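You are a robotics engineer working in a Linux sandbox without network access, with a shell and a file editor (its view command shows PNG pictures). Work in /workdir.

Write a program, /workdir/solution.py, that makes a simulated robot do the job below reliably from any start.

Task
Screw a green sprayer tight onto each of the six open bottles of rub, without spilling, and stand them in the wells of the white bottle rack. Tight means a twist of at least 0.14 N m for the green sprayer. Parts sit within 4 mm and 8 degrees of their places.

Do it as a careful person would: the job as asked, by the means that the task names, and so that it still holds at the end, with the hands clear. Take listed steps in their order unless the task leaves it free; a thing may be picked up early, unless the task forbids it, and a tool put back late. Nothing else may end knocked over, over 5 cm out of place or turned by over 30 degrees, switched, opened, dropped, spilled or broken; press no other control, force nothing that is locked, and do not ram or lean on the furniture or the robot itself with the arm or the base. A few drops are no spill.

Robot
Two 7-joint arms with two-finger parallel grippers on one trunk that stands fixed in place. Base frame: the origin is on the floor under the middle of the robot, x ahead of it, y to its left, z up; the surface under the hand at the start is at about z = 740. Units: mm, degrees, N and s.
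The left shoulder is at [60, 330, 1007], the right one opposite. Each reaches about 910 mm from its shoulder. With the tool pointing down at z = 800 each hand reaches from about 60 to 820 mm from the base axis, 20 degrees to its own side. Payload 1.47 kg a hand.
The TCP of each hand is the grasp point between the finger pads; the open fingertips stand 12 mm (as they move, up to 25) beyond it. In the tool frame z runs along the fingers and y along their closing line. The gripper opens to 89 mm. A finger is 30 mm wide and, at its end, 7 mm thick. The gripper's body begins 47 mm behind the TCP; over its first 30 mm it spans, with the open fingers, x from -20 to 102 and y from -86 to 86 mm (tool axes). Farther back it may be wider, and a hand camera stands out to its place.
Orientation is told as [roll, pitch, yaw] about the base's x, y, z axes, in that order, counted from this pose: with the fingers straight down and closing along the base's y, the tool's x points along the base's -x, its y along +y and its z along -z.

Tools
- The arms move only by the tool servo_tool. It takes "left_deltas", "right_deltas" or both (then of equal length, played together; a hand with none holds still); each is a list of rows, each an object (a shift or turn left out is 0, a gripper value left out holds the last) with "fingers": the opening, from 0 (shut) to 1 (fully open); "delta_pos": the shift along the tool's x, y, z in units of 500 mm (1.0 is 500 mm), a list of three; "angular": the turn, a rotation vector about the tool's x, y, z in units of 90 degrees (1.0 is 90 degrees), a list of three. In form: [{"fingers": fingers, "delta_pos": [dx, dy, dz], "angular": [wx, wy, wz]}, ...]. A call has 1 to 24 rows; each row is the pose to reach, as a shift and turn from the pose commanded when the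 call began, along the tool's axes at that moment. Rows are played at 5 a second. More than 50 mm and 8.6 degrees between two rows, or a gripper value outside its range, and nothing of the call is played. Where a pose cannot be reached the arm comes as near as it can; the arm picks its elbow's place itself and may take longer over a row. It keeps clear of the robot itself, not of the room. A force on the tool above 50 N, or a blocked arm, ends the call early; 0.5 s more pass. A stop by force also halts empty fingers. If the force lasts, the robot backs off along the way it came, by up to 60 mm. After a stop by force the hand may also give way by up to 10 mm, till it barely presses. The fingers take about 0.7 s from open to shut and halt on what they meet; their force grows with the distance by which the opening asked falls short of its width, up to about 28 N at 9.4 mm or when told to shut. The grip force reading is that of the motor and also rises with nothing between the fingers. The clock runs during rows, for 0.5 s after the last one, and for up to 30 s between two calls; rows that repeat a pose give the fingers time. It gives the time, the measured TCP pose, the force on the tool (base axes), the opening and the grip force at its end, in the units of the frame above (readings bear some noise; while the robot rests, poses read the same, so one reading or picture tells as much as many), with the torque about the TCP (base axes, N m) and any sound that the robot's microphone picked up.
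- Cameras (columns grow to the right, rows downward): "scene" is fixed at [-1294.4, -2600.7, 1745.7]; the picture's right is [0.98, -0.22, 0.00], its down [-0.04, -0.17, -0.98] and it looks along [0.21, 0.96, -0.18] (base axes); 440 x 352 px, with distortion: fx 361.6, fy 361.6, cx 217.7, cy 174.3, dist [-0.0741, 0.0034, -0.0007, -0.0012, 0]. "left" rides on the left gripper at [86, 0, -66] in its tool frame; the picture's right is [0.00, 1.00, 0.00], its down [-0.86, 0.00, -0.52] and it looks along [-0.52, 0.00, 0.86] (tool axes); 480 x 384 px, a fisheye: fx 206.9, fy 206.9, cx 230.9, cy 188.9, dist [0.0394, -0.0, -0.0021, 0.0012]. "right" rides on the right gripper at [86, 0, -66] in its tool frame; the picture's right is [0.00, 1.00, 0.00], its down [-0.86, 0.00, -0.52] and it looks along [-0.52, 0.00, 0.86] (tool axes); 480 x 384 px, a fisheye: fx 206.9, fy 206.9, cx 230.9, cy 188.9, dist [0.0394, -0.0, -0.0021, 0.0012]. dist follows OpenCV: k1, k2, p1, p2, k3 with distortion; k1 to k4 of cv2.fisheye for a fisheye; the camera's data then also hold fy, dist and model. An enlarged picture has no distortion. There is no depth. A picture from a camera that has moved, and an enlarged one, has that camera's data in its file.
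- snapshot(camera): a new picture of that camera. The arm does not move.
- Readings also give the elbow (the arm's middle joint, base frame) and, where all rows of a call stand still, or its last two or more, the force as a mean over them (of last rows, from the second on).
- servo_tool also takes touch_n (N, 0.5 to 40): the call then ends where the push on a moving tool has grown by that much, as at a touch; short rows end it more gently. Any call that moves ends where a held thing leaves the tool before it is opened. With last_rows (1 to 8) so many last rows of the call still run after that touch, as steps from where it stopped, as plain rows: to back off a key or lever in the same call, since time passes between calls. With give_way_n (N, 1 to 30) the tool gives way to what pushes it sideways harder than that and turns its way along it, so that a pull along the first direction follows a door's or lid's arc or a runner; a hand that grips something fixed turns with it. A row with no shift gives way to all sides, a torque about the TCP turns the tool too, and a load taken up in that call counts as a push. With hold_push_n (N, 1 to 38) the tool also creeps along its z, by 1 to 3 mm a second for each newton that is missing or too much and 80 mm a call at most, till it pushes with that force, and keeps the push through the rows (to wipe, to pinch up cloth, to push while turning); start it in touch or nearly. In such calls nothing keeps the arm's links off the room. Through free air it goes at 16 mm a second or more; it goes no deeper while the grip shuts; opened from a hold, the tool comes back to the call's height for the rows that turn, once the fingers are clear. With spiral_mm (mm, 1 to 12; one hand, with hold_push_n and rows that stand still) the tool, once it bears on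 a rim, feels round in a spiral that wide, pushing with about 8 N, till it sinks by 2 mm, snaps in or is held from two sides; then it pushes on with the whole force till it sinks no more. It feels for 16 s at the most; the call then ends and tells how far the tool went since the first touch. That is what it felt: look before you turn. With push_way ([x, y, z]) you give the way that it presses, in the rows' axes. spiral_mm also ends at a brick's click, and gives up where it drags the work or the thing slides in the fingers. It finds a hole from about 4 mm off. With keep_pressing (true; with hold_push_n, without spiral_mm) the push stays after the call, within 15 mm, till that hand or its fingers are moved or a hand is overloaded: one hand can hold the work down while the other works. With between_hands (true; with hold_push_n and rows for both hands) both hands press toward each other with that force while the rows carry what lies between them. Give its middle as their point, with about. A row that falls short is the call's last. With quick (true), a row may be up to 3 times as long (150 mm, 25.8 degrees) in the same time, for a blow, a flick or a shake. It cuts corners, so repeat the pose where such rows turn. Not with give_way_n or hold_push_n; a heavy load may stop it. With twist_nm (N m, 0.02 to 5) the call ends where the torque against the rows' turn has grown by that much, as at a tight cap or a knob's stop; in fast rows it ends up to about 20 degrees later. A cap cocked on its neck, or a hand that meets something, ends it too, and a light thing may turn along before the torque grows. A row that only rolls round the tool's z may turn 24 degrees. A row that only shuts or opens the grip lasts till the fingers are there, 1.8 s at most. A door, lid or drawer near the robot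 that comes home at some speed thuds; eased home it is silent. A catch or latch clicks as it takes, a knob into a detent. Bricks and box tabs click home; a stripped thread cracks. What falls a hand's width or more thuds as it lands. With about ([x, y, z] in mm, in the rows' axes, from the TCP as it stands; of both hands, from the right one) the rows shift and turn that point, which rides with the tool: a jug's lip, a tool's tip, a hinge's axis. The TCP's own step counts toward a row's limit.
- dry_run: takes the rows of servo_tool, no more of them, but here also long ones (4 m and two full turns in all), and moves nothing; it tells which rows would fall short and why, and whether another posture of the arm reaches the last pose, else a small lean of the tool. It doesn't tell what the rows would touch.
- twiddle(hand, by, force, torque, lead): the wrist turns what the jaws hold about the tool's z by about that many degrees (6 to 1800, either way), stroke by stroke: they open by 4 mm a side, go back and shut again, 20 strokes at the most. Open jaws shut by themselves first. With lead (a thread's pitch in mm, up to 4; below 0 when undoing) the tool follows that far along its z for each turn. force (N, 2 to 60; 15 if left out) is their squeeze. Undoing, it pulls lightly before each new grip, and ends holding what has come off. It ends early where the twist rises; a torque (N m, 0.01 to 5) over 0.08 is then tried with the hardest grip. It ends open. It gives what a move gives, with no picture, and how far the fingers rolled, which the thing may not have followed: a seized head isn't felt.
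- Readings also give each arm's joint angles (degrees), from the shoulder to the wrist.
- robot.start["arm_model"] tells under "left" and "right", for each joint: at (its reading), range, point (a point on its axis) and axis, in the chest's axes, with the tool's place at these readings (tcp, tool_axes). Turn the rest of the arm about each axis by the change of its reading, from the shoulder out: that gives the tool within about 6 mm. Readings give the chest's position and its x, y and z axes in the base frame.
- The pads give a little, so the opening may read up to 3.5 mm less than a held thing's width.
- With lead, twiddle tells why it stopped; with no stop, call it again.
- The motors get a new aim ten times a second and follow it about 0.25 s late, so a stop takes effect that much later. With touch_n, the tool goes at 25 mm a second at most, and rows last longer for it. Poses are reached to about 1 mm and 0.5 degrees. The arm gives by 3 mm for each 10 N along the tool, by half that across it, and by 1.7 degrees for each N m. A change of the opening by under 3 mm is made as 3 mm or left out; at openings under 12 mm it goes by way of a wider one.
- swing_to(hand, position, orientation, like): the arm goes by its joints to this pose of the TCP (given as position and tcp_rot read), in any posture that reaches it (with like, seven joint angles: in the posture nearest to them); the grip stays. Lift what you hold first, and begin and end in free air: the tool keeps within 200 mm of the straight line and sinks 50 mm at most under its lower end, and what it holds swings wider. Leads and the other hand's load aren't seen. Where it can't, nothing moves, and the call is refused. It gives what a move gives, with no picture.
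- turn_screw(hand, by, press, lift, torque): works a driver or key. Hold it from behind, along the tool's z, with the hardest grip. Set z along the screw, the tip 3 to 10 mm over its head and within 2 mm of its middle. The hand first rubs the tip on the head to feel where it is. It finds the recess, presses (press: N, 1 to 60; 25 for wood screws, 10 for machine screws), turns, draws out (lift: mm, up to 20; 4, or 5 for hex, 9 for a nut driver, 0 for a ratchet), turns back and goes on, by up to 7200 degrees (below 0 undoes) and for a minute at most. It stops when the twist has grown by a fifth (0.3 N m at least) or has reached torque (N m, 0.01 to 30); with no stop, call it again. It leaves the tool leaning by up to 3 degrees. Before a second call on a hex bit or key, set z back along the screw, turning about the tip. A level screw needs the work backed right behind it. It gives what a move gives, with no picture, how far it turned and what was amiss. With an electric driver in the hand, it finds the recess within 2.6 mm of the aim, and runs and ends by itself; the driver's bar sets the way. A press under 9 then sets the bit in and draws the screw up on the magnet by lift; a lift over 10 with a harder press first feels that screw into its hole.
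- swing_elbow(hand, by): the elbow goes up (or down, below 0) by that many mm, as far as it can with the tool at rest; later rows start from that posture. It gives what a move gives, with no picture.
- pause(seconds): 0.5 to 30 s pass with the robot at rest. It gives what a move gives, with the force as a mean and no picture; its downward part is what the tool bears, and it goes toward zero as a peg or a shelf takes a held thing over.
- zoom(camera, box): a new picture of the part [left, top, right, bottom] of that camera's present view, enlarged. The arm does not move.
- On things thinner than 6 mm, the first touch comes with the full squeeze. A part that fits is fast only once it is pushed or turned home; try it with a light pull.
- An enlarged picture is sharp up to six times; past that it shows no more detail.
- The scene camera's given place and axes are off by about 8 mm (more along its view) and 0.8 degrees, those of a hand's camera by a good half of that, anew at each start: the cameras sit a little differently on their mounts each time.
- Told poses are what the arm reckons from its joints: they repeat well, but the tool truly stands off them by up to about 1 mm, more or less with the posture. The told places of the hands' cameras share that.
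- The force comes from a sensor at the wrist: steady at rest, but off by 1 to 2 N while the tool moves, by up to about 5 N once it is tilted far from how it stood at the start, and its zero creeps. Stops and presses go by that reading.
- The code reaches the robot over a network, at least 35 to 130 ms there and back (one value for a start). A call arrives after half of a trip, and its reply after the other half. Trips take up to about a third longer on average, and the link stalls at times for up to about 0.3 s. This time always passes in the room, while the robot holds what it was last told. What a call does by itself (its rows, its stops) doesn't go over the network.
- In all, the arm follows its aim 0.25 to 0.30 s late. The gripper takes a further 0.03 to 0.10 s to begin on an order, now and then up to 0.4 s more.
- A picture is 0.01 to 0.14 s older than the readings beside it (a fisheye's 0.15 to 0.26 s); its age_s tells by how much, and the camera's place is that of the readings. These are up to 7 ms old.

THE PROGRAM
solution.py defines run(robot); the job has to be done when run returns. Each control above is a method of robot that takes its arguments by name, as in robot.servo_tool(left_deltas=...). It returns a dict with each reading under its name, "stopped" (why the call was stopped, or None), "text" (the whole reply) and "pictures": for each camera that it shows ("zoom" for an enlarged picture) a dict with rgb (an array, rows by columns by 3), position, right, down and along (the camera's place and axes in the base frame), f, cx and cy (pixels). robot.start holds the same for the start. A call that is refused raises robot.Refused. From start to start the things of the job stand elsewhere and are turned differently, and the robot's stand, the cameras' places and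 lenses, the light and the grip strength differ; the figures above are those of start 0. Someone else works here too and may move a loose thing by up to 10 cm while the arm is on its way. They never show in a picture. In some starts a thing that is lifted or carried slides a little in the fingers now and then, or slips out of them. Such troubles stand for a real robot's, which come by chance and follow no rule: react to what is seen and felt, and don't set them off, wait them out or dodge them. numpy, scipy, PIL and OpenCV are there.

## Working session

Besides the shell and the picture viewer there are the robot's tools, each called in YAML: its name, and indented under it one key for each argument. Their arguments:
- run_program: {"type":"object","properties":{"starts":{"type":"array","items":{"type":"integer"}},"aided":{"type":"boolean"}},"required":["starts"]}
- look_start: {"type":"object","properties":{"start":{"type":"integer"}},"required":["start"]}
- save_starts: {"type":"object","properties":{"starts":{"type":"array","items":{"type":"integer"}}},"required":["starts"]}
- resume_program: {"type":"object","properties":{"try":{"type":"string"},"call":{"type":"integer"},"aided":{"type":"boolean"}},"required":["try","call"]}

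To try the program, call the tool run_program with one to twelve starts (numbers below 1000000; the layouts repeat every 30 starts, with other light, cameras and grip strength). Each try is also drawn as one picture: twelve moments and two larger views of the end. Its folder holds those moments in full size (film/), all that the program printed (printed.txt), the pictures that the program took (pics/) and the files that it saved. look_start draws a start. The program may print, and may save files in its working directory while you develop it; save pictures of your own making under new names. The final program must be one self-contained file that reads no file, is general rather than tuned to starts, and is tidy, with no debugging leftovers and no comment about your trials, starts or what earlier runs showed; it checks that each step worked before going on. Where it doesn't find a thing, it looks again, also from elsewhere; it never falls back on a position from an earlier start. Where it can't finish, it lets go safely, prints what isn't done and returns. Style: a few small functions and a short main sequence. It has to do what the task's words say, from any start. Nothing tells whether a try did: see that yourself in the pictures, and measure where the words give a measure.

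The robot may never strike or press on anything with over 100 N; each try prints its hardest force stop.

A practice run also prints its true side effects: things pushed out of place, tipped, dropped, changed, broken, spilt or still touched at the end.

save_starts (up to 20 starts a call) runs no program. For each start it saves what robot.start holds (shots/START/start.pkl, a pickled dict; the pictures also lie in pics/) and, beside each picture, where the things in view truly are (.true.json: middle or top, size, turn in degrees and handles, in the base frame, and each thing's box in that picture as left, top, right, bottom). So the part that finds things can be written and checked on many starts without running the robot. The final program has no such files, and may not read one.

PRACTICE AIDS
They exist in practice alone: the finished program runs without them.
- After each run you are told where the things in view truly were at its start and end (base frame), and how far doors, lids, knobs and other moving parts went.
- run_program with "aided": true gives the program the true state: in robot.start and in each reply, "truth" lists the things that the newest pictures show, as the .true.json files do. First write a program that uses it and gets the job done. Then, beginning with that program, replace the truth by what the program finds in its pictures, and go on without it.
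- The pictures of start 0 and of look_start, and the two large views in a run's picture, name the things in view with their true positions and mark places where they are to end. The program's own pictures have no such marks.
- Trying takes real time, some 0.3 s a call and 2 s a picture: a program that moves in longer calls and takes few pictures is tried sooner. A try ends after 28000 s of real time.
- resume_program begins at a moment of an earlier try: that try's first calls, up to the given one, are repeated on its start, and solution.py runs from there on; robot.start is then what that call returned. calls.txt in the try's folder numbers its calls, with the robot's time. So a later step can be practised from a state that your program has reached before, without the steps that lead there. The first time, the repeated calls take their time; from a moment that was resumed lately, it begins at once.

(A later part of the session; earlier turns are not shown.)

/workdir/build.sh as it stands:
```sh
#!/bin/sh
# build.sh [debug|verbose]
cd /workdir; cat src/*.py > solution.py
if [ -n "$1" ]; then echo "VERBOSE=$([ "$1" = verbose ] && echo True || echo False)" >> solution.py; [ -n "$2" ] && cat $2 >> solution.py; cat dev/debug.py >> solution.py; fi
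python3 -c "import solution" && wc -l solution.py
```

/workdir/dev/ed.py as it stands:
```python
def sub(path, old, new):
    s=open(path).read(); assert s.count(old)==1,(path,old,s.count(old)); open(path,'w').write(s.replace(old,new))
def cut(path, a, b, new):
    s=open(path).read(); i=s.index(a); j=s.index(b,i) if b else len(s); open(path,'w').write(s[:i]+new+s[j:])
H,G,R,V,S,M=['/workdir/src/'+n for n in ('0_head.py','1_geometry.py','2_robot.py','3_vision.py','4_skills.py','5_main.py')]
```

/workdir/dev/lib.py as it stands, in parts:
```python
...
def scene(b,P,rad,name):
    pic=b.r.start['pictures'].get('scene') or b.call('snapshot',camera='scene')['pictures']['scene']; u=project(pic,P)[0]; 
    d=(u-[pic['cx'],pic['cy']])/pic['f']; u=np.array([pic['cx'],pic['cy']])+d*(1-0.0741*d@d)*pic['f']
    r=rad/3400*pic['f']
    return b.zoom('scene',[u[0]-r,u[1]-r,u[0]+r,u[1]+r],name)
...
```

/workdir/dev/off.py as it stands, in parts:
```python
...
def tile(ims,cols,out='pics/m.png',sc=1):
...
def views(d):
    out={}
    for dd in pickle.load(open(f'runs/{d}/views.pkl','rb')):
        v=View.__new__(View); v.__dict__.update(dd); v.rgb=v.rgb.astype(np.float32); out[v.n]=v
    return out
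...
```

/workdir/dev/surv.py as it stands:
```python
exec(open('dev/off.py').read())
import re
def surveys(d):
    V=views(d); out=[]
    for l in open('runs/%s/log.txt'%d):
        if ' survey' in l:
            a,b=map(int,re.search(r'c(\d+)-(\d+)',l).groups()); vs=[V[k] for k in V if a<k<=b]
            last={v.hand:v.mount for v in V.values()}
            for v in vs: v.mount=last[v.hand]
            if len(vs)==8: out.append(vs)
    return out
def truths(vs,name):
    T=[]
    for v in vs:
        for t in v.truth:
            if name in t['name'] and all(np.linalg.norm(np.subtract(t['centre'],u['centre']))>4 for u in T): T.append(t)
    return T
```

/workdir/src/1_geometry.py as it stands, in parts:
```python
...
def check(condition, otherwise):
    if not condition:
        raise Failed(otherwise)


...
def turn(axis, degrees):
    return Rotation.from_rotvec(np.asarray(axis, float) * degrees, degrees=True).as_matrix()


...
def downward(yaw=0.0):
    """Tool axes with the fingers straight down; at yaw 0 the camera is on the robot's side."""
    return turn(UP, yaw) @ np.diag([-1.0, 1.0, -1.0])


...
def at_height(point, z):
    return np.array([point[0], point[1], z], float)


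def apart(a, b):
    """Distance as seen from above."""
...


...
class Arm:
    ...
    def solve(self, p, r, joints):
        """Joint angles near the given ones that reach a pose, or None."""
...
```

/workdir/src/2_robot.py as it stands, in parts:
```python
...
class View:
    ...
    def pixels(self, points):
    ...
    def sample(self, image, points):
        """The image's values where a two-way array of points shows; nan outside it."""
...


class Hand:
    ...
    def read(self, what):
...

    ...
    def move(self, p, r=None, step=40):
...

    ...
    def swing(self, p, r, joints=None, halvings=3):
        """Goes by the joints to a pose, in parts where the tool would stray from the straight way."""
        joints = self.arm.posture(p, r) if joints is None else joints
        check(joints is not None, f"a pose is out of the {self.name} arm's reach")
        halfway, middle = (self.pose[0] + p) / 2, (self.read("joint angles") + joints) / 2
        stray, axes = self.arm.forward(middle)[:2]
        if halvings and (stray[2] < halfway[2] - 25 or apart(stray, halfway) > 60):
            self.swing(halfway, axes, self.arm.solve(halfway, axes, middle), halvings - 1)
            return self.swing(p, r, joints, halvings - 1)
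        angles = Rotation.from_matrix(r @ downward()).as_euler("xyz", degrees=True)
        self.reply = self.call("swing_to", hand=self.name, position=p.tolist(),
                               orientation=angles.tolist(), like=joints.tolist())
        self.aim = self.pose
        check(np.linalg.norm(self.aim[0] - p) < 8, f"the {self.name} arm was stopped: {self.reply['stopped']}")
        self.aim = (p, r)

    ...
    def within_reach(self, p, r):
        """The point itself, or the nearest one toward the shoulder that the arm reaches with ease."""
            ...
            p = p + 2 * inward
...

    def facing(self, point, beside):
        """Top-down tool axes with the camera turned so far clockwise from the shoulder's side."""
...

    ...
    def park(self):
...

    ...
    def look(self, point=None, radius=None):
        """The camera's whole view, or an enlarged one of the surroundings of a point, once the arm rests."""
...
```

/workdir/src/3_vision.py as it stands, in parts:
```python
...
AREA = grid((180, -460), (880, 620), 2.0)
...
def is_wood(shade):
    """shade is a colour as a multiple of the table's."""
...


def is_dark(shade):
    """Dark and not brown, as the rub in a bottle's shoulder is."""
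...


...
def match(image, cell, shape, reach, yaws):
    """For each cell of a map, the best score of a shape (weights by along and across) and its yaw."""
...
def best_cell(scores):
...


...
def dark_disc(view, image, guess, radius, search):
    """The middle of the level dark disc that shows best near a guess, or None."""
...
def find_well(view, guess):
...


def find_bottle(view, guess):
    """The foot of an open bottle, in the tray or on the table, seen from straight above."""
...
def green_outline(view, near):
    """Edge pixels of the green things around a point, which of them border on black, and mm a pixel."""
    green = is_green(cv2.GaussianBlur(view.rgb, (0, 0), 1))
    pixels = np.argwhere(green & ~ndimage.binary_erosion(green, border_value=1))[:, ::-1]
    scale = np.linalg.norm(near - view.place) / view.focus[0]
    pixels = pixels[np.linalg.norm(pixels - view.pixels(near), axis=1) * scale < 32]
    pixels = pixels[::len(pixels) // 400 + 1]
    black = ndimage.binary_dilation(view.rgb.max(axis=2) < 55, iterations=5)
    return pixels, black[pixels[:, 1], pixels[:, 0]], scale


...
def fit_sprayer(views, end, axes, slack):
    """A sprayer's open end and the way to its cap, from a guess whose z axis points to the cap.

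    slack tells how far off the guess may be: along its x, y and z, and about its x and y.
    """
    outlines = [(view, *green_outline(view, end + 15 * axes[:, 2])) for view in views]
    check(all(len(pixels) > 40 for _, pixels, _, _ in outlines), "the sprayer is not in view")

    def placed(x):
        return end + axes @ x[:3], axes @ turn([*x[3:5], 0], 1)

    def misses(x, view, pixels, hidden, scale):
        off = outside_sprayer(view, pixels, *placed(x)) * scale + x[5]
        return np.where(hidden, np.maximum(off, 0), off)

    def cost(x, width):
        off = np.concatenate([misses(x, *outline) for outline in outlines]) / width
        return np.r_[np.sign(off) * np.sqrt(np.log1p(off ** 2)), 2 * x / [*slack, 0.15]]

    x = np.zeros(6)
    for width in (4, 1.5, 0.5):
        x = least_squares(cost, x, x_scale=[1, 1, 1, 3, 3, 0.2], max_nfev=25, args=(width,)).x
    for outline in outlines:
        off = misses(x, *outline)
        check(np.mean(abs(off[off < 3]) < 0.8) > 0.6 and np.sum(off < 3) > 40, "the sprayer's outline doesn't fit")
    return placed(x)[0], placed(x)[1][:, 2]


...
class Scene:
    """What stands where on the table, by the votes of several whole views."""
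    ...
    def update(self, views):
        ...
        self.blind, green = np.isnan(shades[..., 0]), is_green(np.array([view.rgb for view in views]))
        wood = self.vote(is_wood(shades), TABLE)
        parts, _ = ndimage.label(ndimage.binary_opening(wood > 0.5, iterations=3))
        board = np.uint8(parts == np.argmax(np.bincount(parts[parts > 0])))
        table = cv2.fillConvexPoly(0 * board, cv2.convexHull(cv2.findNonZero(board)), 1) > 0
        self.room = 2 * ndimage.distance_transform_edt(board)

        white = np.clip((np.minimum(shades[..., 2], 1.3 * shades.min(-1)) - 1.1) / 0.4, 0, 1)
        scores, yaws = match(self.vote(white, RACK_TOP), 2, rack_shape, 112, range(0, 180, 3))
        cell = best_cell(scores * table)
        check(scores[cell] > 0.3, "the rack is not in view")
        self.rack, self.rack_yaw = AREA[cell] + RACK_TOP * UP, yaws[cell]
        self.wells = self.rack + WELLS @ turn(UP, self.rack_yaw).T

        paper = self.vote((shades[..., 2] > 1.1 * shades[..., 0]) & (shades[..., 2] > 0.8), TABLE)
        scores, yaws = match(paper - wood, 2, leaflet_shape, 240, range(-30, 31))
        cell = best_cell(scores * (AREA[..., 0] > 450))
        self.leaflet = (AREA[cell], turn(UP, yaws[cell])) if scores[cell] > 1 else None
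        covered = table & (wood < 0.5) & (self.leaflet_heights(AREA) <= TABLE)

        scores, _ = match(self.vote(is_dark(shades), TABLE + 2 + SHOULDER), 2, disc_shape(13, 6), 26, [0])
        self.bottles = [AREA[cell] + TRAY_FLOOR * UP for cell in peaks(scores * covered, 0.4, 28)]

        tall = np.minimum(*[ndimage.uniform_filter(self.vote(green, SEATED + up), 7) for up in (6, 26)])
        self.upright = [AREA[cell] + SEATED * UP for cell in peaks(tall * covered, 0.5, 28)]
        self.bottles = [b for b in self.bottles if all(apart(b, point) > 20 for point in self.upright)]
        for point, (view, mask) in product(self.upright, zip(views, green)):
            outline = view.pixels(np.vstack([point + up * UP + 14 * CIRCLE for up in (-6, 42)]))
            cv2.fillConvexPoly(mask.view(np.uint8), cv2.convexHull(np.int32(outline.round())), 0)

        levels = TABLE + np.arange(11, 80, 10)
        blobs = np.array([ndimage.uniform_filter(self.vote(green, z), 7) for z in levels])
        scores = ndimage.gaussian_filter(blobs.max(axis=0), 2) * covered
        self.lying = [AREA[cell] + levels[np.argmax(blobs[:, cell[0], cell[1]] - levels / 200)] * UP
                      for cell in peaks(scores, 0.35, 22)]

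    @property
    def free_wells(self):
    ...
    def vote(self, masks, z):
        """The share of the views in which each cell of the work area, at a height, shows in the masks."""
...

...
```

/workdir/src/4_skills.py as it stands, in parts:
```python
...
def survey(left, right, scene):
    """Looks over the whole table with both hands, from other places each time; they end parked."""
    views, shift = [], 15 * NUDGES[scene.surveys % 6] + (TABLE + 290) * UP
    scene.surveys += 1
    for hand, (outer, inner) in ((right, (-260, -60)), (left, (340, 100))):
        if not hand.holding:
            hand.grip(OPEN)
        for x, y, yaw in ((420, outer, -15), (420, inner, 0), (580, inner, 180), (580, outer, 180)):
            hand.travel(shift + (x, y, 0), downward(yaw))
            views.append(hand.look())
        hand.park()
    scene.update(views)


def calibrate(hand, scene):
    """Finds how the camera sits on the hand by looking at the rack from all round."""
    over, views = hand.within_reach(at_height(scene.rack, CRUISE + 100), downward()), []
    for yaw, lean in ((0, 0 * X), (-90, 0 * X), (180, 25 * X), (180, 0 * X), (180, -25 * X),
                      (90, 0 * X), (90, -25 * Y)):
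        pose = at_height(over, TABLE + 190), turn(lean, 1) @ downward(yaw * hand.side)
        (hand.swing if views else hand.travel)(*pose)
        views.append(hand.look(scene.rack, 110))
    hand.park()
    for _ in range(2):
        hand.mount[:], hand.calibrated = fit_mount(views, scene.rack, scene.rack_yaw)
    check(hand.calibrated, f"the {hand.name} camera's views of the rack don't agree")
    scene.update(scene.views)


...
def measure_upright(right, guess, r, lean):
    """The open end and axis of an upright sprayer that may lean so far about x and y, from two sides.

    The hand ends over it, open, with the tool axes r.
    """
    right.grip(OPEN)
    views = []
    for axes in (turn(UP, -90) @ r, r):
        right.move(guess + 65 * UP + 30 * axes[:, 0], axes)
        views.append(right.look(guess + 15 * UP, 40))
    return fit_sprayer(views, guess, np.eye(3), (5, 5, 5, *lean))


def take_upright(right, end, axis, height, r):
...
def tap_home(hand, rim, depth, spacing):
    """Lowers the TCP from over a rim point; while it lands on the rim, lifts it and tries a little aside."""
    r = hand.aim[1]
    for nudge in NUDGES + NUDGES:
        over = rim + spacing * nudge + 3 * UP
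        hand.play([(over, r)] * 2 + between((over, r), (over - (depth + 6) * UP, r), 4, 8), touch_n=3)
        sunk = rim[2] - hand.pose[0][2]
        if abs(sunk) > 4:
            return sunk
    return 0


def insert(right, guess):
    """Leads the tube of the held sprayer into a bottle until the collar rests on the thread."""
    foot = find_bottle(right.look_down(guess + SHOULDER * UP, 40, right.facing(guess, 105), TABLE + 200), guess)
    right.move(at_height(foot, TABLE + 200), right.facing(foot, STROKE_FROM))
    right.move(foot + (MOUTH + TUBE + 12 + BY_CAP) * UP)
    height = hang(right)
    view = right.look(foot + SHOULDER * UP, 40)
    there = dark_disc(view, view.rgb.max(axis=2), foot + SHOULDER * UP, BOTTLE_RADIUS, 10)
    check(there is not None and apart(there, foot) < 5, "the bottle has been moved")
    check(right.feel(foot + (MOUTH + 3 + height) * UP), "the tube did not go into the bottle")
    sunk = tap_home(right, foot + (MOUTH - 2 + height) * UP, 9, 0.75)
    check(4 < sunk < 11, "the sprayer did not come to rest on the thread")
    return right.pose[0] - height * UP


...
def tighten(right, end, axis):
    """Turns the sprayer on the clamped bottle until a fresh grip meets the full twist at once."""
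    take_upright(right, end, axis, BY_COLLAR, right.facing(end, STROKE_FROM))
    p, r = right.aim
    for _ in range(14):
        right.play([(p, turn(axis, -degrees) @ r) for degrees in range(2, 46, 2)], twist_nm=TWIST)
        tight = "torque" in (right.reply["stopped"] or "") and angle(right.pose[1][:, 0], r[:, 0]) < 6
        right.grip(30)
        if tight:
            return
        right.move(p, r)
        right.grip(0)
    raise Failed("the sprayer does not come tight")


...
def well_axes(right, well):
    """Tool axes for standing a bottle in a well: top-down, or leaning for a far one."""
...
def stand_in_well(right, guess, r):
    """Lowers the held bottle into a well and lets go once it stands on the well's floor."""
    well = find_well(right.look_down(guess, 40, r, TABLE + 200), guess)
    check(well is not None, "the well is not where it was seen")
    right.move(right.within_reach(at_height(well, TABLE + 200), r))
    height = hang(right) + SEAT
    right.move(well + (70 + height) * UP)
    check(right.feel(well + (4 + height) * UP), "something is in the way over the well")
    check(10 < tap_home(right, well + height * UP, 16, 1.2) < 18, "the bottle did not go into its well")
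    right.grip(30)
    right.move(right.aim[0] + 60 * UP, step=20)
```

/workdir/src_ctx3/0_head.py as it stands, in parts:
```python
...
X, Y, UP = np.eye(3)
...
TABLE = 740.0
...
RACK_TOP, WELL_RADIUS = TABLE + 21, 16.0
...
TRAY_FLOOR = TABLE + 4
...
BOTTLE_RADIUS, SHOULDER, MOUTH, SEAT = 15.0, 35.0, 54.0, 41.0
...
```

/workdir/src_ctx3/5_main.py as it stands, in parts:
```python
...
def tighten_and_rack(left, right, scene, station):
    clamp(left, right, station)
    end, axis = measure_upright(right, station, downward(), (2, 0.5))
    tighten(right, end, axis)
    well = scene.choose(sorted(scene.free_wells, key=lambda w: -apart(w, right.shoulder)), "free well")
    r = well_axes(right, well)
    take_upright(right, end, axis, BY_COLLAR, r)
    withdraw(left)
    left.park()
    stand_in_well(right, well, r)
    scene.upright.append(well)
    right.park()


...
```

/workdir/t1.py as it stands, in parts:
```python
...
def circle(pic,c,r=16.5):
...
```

```bash
cd /workdir; python3 - <<'E'
exec(open('dev/ed.py').read())
cut(S,"    over, views = hand.within_reach(","    hand.park()\n    for _ in range(2)",'''    views = []
    for yaw, lean in ((0, 0 * X), (-90, 0 * X), (180, 25 * X), (180, 0 * X), (180, -25 * X),
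                      (90, 0 * X), (90, -25 * Y)):
        r = turn(lean, 1) @ downward(yaw * hand.side)
        (hand.swing if views else hand.travel)(hand.within_reach(at_height(scene.rack, TABLE + 190), r), r)
        views.append(hand.look(scene.rack, 110))
''')
sub(V,'''        scores, yaws = match(self.vote(white, RACK_TOP), 2, rack_shape, 112, range(0, 180, 3))
        cell = best_cell(scores * table)
        check(scores[cell] > 0.3, "the rack is not in view")
''','''        plate = np.minimum(2 * self.vote(white, RACK_TOP), 1) - self.vote(is_wood(shades), RACK_TOP)
        scores, yaws = match(plate, 2, rack_shape, 112, range(0, 180, 3))
        cell = best_cell(scores * table)
        check(scores[cell] > 0.55, "the rack is not in view")
''')
sub(V,"    pixels = pixels[::len(pixels) // 400 + 1]\n","    pixels = np.random.default_rng(0).permutation(pixels)[:400]\n")
sub(V,'''        check(np.mean(abs(off[off < 3]) < 0.8) > 0.6 and np.sum(off < 3) > 40, "the sprayer's outline doesn't fit")
''','''        off = off[(off > -1.5) & (off < 3)]
        check(len(off) > 40 and np.mean(abs(off) < 0.8) > 0.7, "the sprayer's outline doesn't fit")
''')
sub(R,'''            self.swing(halfway, axes, self.arm.solve(halfway, axes, middle), halvings - 1)
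            return self.swing(p, r, joints, halvings - 1)
''','''            halfway = self.within_reach(halfway, axes)
            if (middle := self.arm.solve(halfway, axes, middle)) is not None:
                self.swing(halfway, axes, middle, halvings - 1)
                return self.swing(p, r, joints, halvings - 1)
''')
sub(S,'''        if tight:
            return
''','''        if tight:
            return right.move(end + 65 * axis)
''')
sub(M,'''    r = well_axes(right, well)
''','''    r = well_axes(right, well)
    right.move(right.aim[0], right.facing(station, 105))
''')
sub(S,"        if abs(sunk) > 4:","        if abs(sunk) > 3.5:")
sub(S,'''foot + (MOUTH - 2 + height) * UP, 9, 0.75)
    check(4 < sunk < 11,''','''foot + (MOUTH - 0.7 + height) * UP, 10, 0.75)
    check(3.5 < sunk < 12,''')
sub(S,'check(10 < tap_home(right, well + height * UP, 16, 1.2) < 18,','check(tap_home(right, well + height * UP, 20, 1.2) > 9,')
E
cat dev/refit.py; cat > /tmp/t.py <<'E'
exec(open('dev/surv.py').read())
import glob
for d in sorted(glob.glob('runs/025*')):
    d=d[5:]
    for vs in surveys(d)[::3]+surveys(d)[-1:]:
        sc=Scene()
        try: sc.update(vs); r=truths(vs,'rack')[0]; print(d,'rack err %.1f'%apart(sc.rack,r['centre']),(sc.rack_yaw-r['yaw']+90)%180-90,len(sc.bottles),len(sc.lying),len(sc.upright),len(sc.free_wells))
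        except Failed as e: print(d,e)
E
python3 /tmp/t.py
```

```text
exec(open('dev/off.py').read())
import re,os
def fitq(views,end,axes,slack):
    global check
    Q=[]; old=check
    outl=[(v,*green_outline(v,end+15*axes[:,2])) for v in views]
    check=lambda c,o: None
    try: e,a=fit_sprayer(views,end,axes,slack)
    finally: check=old
    for v,px,hid,sc in outl:
        off=outside_sprayer(v,px,e,frame(a,np.array([1,.3,.2])))*sc; off=np.where(hid,np.maximum(off,0),off)
        Q.append((round(float(np.mean(abs(off[off<3])<.8)),2),int(np.sum(off<3))))
    return e,a,Q
025_start31 rack err 0.0 -1.0 6 6 0 6
025_start31 rack err 2.0 -1.0 0 0 6 0
025_start31 rack err 0.0 -1.0 0 0 6 0
025_start31 rack err 2.0 -1.0 0 0 6 0
025_start31 rack err 0.0 -1.0 0 0 6 0
025_start31 rack err 0.0 -1.0 0 0 6 0
025_start32 rack err 1.0 1.0 6 6 0 6
025_start32 rack err 1.0 1.0 6 6 0 6
025_start34 rack err 1.0 0.0 6 6 0 6
025_start34 rack err 1.0 0.0 6 6 0 6
025_start37 rack err 1.0 -1.0 8 6 0 6
025_start37 rack err 2.0 -1.0 1 0 6 0
025_start37 rack err 2.0 -1.0 1 0 6 0
025_start37 rack err 2.0 -1.0 2 0 6 0
025_start37 rack err 2.0 -1.0 2 0 6 0
025_start37 rack err 2.0 -1.0 1 0 6 0
025_start39 rack err 1.0 1.0 6 6 0 6
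025_start39 rack err 1.0 1.0 6 6 0 6
025_start40 rack err 2.2 0.0 6 7 0 6
025_start40 rack err 1.4 0.0 5 5 1 5
025_start40 rack err 1.0 0.0 0 0 6 0
025_start47 rack err 2.0 2.0 6 6 0 6
025_start47 rack err 2.0 -1.0 6 6 0 6
025_start47 rack err 2.0 2.0 6 6 0 6
025_start47 rack err 2.0 -1.0 6 6 0 6
025_start47 rack err 2.0 2.0 6 6 0 6
025_start47 rack err 2.0 2.0 6 6 0 6
025_start48 rack err 11.0 0.0 1 7 0 6
025_start48 rack err 11.0 0.0 1 7 0 6
025_start48 rack err 11.0 0.0 1 6 0 6
025_start48 rack err 11.0 0.0 1 7 0 6
025_start48 rack err 11.0 0.0 1 7 0 6
025_start48 rack err 11.0 0.0 1 7 0 6
025_start53 rack err 0.0 1.0 6 6 0 6
025_start53 rack err 2.0 1.0 6 7 0 6
025_start55 rack err 1.0 -1.0 6 6 0 6
025_start55 rack err 2.0 -1.0 4 5 1 5
025_start56 rack err 2.2 2.0 12 6 0 6
025_start56 rack err 2.2 2.0 10 6 0 6
025_start56 rack err 2.2 2.0 12 6 0 6
025_start56 rack err 2.2 2.0 10 6 0 6
025_start56 rack err 2.2 2.0 12 6 0 6
025_start56 rack err 2.2 2.0 11 6 0 6
025_start58 rack err 2.2 -1.0 6 7 0 6
025_start58 rack err 2.2 -1.0 6 6 0 6
025_start58 rack err 2.2 -1.0 6 7 0 6
025_start58 rack err 2.2 -1.0 6 6 0 6
025_start58 rack err 2.2 2.0 6 7 0 6
025_start58 rack err 2.2 -1.0 6 7 0 6
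```

```bash
cd /workdir; cat > /tmp/t.py <<'E'
exec(open('dev/surv.py').read())
ims=[]
for d,k in (('025_start37',0),('025_start56',0),('025_start48',0),('025_start58',0),('025_start40',0),('025_start53',-1)):
    vs=surveys(d)[k]; sc=Scene(); sc.update(vs)
    B=[np.array(t['centre']) for t in truths(vs,'bottle of')]; Sp=[np.array(t['centre']) for t in truths(vs,'green')]
    print(d,'false bottles',[(b[:2],int(apart(sc.wells,b).min())) for b in sc.bottles if apart(np.array(B),b).min()>10],'false lying',[(b,int(apart(np.array(Sp),b).min())) for b in sc.lying if apart(np.array(Sp),b).min()>25])
    im=np.nanmedian([v.sample(v.rgb,AREA+(TABLE+20)*UP) for v in vs],axis=0).copy()
    for P,c in ((sc.bottles,(255,0,0)),(sc.lying,(255,255,0))):
        for b in P: cv2.circle(im,(int((b[1]+460)/2),int((b[0]-180)/2)),9,c,1)
    ims.append(im[::-1,::-1])
tile(ims,3)
E
python3 /tmp/t.py 2>&1 | grep -v -i warn
```

```text
025_start37 false bottles [(array([ 190., -196.]), 312), (array([ 190., -126.]), 285)] false lying []
025_start56 false bottles [(array([192., 116.]), 299), (array([190., -36.]), 325), (array([188., 260.]), 309), (array([ 190., -124.]), 368), (array([190., 174.]), 300), (array([190.,  80.]), 300)] false lying []
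025_start48 false bottles [] false lying [(array([404., 138., 751.]), 36)]
025_start58 false bottles [] false lying [(array([600., 398., 801.]), 58)]
025_start40 false bottles [] false lying [(array([596., 412., 811.]), 68)]
025_start53 false bottles [] false lying [(array([794., -24., 791.]), 62)]
```

View /workdir/pics/m.png

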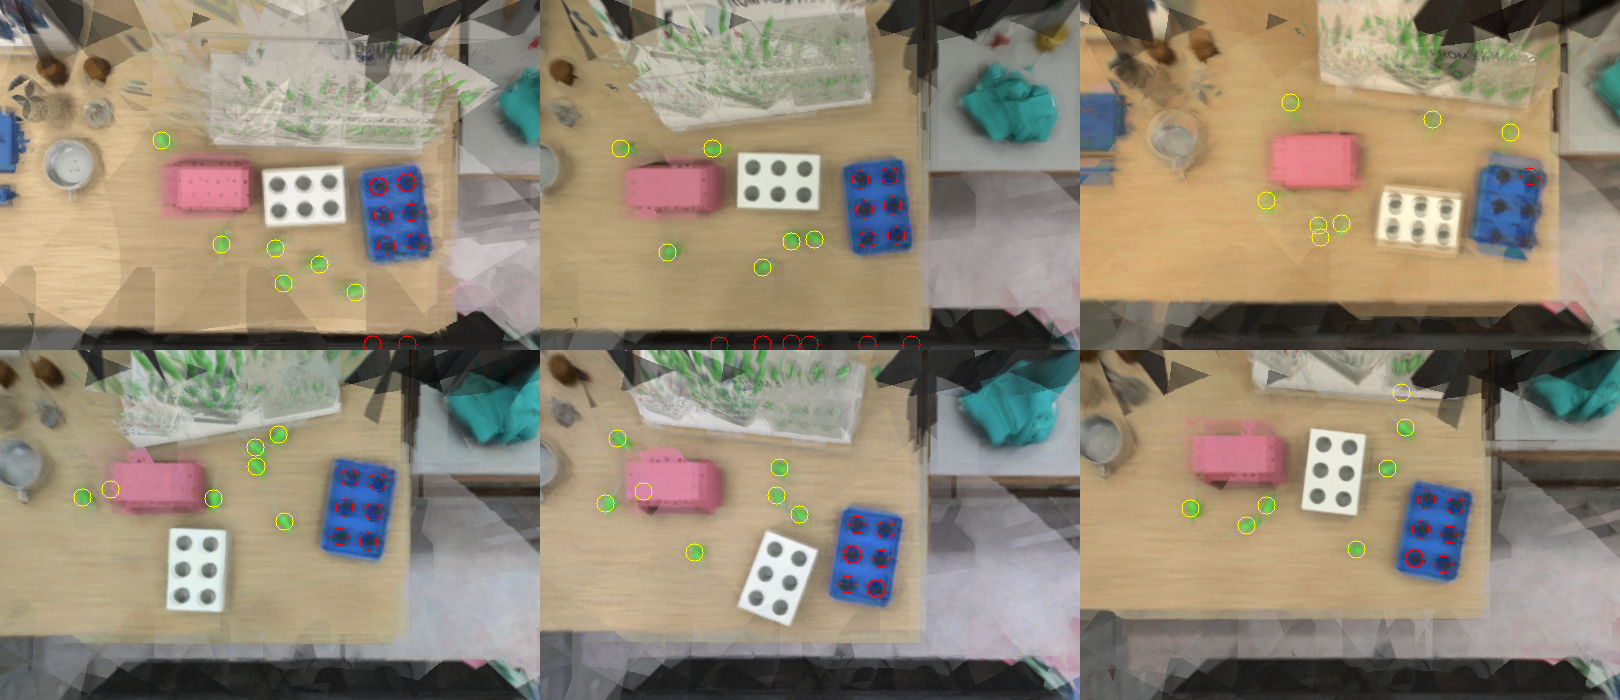

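```bash
cd /workdir; cat > /tmp/t.py <<'E'
exec(open('dev/surv.py').read())
import glob
P=[]
_peaks=peaks
def peaks(scores,least,spacing):
    f=_peaks(scores,least,spacing); P.append([scores[c] for c in f]); return f
TB,FB,TS,FS=[],[],[],[]
for d in sorted(glob.glob('runs/025*'))+['runs/021_start3']:
    d=d[5:]
    if '48' in d: continue
    try: SS=surveys(d)
    except Exception as e: print(d,e); continue
    for vs in SS[:6]:
        sc=Scene(); P.clear(); sc.update(vs)
        B=np.array([t['centre'] for t in truths(vs,'bottle of')]); Sp=np.array([t['centre'] for t in truths(vs,'green')])
        if not sc.upright:
            for b,s in zip(sc.bottles,P[0]): (TB if apart(B,b).min()<10 else FB).append(round(float(s),2))
        for b,s in zip(sc.lying,P[2]): (TS if apart(Sp,b).min()<25 else FS).append((round(float(s),2),int(b[2])))
print('true bottles',sorted(TB)[:12],'false',sorted(FB)[-12:]); print('true spr',sorted(TS)[:15],'z',sorted({z for _,z in TS}),'false',sorted(FS))
E
python3 /tmp/t.py 2>&1 | grep -v -i warn
```

```text
021_start3 [Errno 2] No such file or directory: 'runs/021_start3/log.txt'
true bottles [0.51, 0.56, 0.59, 0.6, 0.6, 0.61, 0.61, 0.62, 0.62, 0.63, 0.63, 0.64] false [0.47, 0.47, 0.48, 0.48, 0.49, 0.49, 0.49, 0.5, 0.5, 0.5, 0.51, 0.51]
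true spr [(0.44, 751), (0.44, 751), (0.48, 751), (0.51, 751), (0.51, 751), (0.54, 751), (0.54, 751), (0.54, 751), (0.64, 751), (0.65, 751), (0.66, 751), (0.66, 751), (0.69, 751), (0.7, 751), (0.7, 751)] z [751] false [(0.35, 811), (0.38, 801), (0.39, 801), (0.39, 811), (0.41, 791), (0.44, 811), (0.49, 791), (0.56, 791)]
```

```bash
cd /workdir; python3 - <<'E'
exec(open('dev/ed.py').read())
sub(V,'''        self.lying = [AREA[cell] + levels[np.argmax(blobs[:, cell[0], cell[1]] - levels / 200)] * UP
                      for cell in peaks(scores, 0.35, 22)]
''','''        lying = [AREA[cell] + levels[np.argmax(blobs[:, cell[0], cell[1]] - levels / 200)] * UP
                 for cell in peaks(scores, 0.35, 22)]
        self.lying = [point for point in lying if point[2] < TABLE + 40] or lying
''')
sub(V,"peaks(scores * covered, 0.4, 28)]\n\n        tall","peaks(scores * covered * inland, 0.4, 28)]\n\n        tall")
sub(V,"        scores, _ = match(self.vote(is_dark(shades)","        inland = ndimage.binary_erosion(table, iterations=12)\n        scores, _ = match(self.vote(is_dark(shades)")
E
python3 /tmp/t.py 2>&1 | grep -v -i warn
```

```text
021_start3 [Errno 2] No such file or directory: 'runs/021_start3/log.txt'
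true bottles [0.51, 0.56, 0.59, 0.6, 0.6, 0.61, 0.61, 0.62, 0.62, 0.63, 0.63, 0.64] false []
true spr [(0.44, 751), (0.44, 751), (0.48, 751), (0.51, 751), (0.51, 751), (0.54, 751), (0.54, 751), (0.54, 751), (0.64, 751), (0.65, 751), (0.66, 751), (0.66, 751), (0.69, 751), (0.7, 751), (0.7, 751)] z [751] false []
```

```bash
cd /workdir; cat > /tmp/t.py <<'E'
exec(open('dev/off.py').read())
import re
for d in ('025_start31','025_start37','025_start40','025_start55'):
    V=views(d); L=open(f'runs/{d}/log.txt').read().split('\n'); out=[]
    for l in L:
        m=re.search(r'c(\d+)-(\d+).* find_bottle -> \[(.*?)\] \| true \[(.*?)\]',l)
        if m:
            v=V[int(m[1])]; t=np.array(eval('['+m[4]+']')); f=find_bottle(v,at_height(t,TRAY_FLOOR)+(4,-5,0)); out.append('%.1f'%apart(f,t))
        m=re.search(r'c(\d+)-(\d+).* dark_disc -> \[(.*?)\]',l)
        if m:
            v=V[int(m[1])]; t=np.array(m[3].split(),float); f=dark_disc(v,v.rgb.max(axis=2),t+(2,2,0),15,10); out.append('d%.1f'%apart(f,t))
        m=re.search(r'c(\d+)-(\d+).* stand_in_well\(right,\[(.*?)\]',l)
        if m:
            v=V[min(k for k in V if k>int(m[1]))]; t=np.array(m[3].split(),float); f=find_well(v,t); out.append('w%.1f'%apart(f,t) if f is not None else 'wX')
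    print(d,' '.join(out))
E
python3 /tmp/t.py; grep -v TOUCH runs/025_start40/log.txt | sed -n 8,50p | cut -c1-190; ./build.sh debug
```

```text
025_start31 d0.0 2.4 d0.0 w1.3 d0.0 1.7 d0.0 w2.0 d0.0 1.0 d0.0 w1.2 d0.0 1.8 d0.0 w2.2 d0.0 1.4 d0.0 w1.5 d0.0 1.2 d0.0 w2.6
025_start37 d0.0 2.4 d0.0 w1.9 d0.0 2.2 d0.0 w3.0 d0.0 2.7 d0.0 w2.7 d0.0 2.2 d0.0 w3.6 d0.0 2.4 d0.0 w3.7 d0.0 1.9 d0.0 w4.1
025_start40 d0.0 0.8 d0.0 w2.3 d0.0 1.7 d0.0 w1.5 d0.0 1.6 d0.0 w2.0 d0.0 1.1 d0.0 w2.7 d0.0 1.5 d0.0 w2.2 d0.0 1.6 d0.0 w2.1
025_start55 d0.0 0.8 d0.0 w0.7 d0.0 1.4 d0.0 w0.7
  c86-106 t174 r175 survey -> Scene(rack [422. 142.] b[[402, -54], [532, -16], [412, 4], [472, -6], [524, -72], [462, -64]] lying [[698, 460, 751], [574, 484, 751], [554, 100, 751], [590, 14
  c106-123 t204 r203 calibrate -> None
  c123-142 t236 r230 calibrate -> None
  c144-144 t243 r235 fit_sprayer -> ([459.3 303.4 752.5],[0.931, 0.342, -0.128]) | true [456.0, 304.0, 752.0] tilt 97
  c144-144 t243 r235 on_a_bottle -> False
  c144-144 t243 r235 best_grasp -> ((-2,30,0,0,1),4)
  c148-148 t250 r240 fit_sprayer -> ([459.3 303.7 750.4],[0.932, 0.341, -0.127]) | true [456.0, 304.0, 752.0] tilt 97
  c142-152 t257 r244 pick_up(left,[474. 308. 751.]) -> ([-2.  -0.  17.1],[-0.992, 0.0, 0.127],True)
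  c152-156 t265 r253 present -> None
  c163-163 t276 r265 fit_sprayer -> ([500.9  56.6 973.9],[0.006, 0.01, 1.0]) | true [500.0, 55.0, 972.0] tilt 1
  c163-167 t281 r271 take_upright -> None
  c173-173 t288 r279 dark_disc -> [521. -72. 779.]
  c173-173 t288 r279 find_bottle -> [520.5 -72.4 744. ] | true [520.0, -73.0, 771.0] tilt 0
  c176-176 t293 r285 fit_sprayer -> ([520.  -71.7 845.8],[-0.012, 0.009, 1.0]) | true [520.0, -72.0, 845.0] tilt 0
  c175-176 t293 r285 hang -> 42.69
  c177-177 t293 r286 dark_disc -> [517.5 -73.4 779. ]
  c178-180 t299 r296 tap_home -> 5.69
  c170-180 t299 r296 insert -> [520.1 -72.5 790.3]
  c205-205 t340 r401 fit_sprayer -> ([521.4 -72.8 785.5],[0.008, 0.005, 1.0]) | true [521.0, -73.0, 786.0] tilt 0
  c205-209 t346 r410 take_upright -> None
  c180-209 t346 r410 run_down -> None
  c216-216 t353 r429 fit_sprayer -> ([499.5  54.7 975.6],[-0.008, 0.016, 1.0]) | true [499.0, 54.0, 974.0] tilt 0
  c215-216 t353 r429 hang -> 25.63
  c209-220 t360 r444 clamp -> None
  c225-225 t369 r463 fit_sprayer -> ([501.1  54.3 973.8],[0.004, 0.0, 1.0]) | true [500.0, 54.0, 974.0] tilt 0
  c225-229 t375 r474 take_upright -> None
      c230 right servo_tool TWIST  [501.1, 54.2, 1000.5] F [-0.2, 0.2, 0.2] M [0.01, -0.07, -0.07] op 20.4 g 27.8 rot [0.1, 0.4, 11.6]
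      c234 right servo_tool TWIST  [500.8, 54.1, 1000.4] F [-0.6, 0.6, 0.4] M [-0.02, -0.09, -0.14] op 19.9 g 27.9 rot [0.1, 0.4, 23.9]
  c225-235 t384 r492 tighten -> None
  c235-239 t391 r504 take_upright -> None
  c249-249 t403 r533 fit_sprayer -> ([481.4 151.  913.5],[0.015, 0.015, 1.0]) | true [481.0, 151.0, 913.0] tilt 0
  c248-249 t403 r533 hang -> 26.46
  c251-259 t421 r575 tap_home -> 13.96
  c244-261 t424 r578 stand_in_well(right,[479.9 147.6 761. ],M) -> None
  c266-266 t433 r589 fit_sprayer -> ([707.4 469.2 752.5],[-0.719, -0.684, -0.124]) | true [708.0, 472.0, 752.0] tilt 97
  c266-266 t433 r589 on_a_bottle -> False
  c266-266 t433 r589 best_grasp -> ((-2,30,0,0,1),4)
  !! c270-270 t438 fit_sprayer((v266,v270),[707.4 469.2 752.5],M,(4,1,1,2,5)) failed: the sprayer's outline doesn't fit
  !! c264-270 t438 pick_up(left,[702. 460. 751.]) failed: the sprayer's outline doesn't fit
  c270-276 t447 r605 back_off -> None
  c276-296 t482 r652 survey -> Scene(rack [422. 142.] b[[530, -16], [460, -64], [410, 4], [470, -6], [400, -54]] lying [[702, 460, 751], [574, 486, 751], [550, 100, 751], [588, 146, 751], [6
  c298-298 t489 r660 fit_sprayer -> ([584.7 479.8 752.5],[-0.864, 0.488, -0.125]) | true [585.0, 480.0, 752.0] tilt 97
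  c298-298 t489 r660 on_a_bottle -> False
1028 solution.py
```

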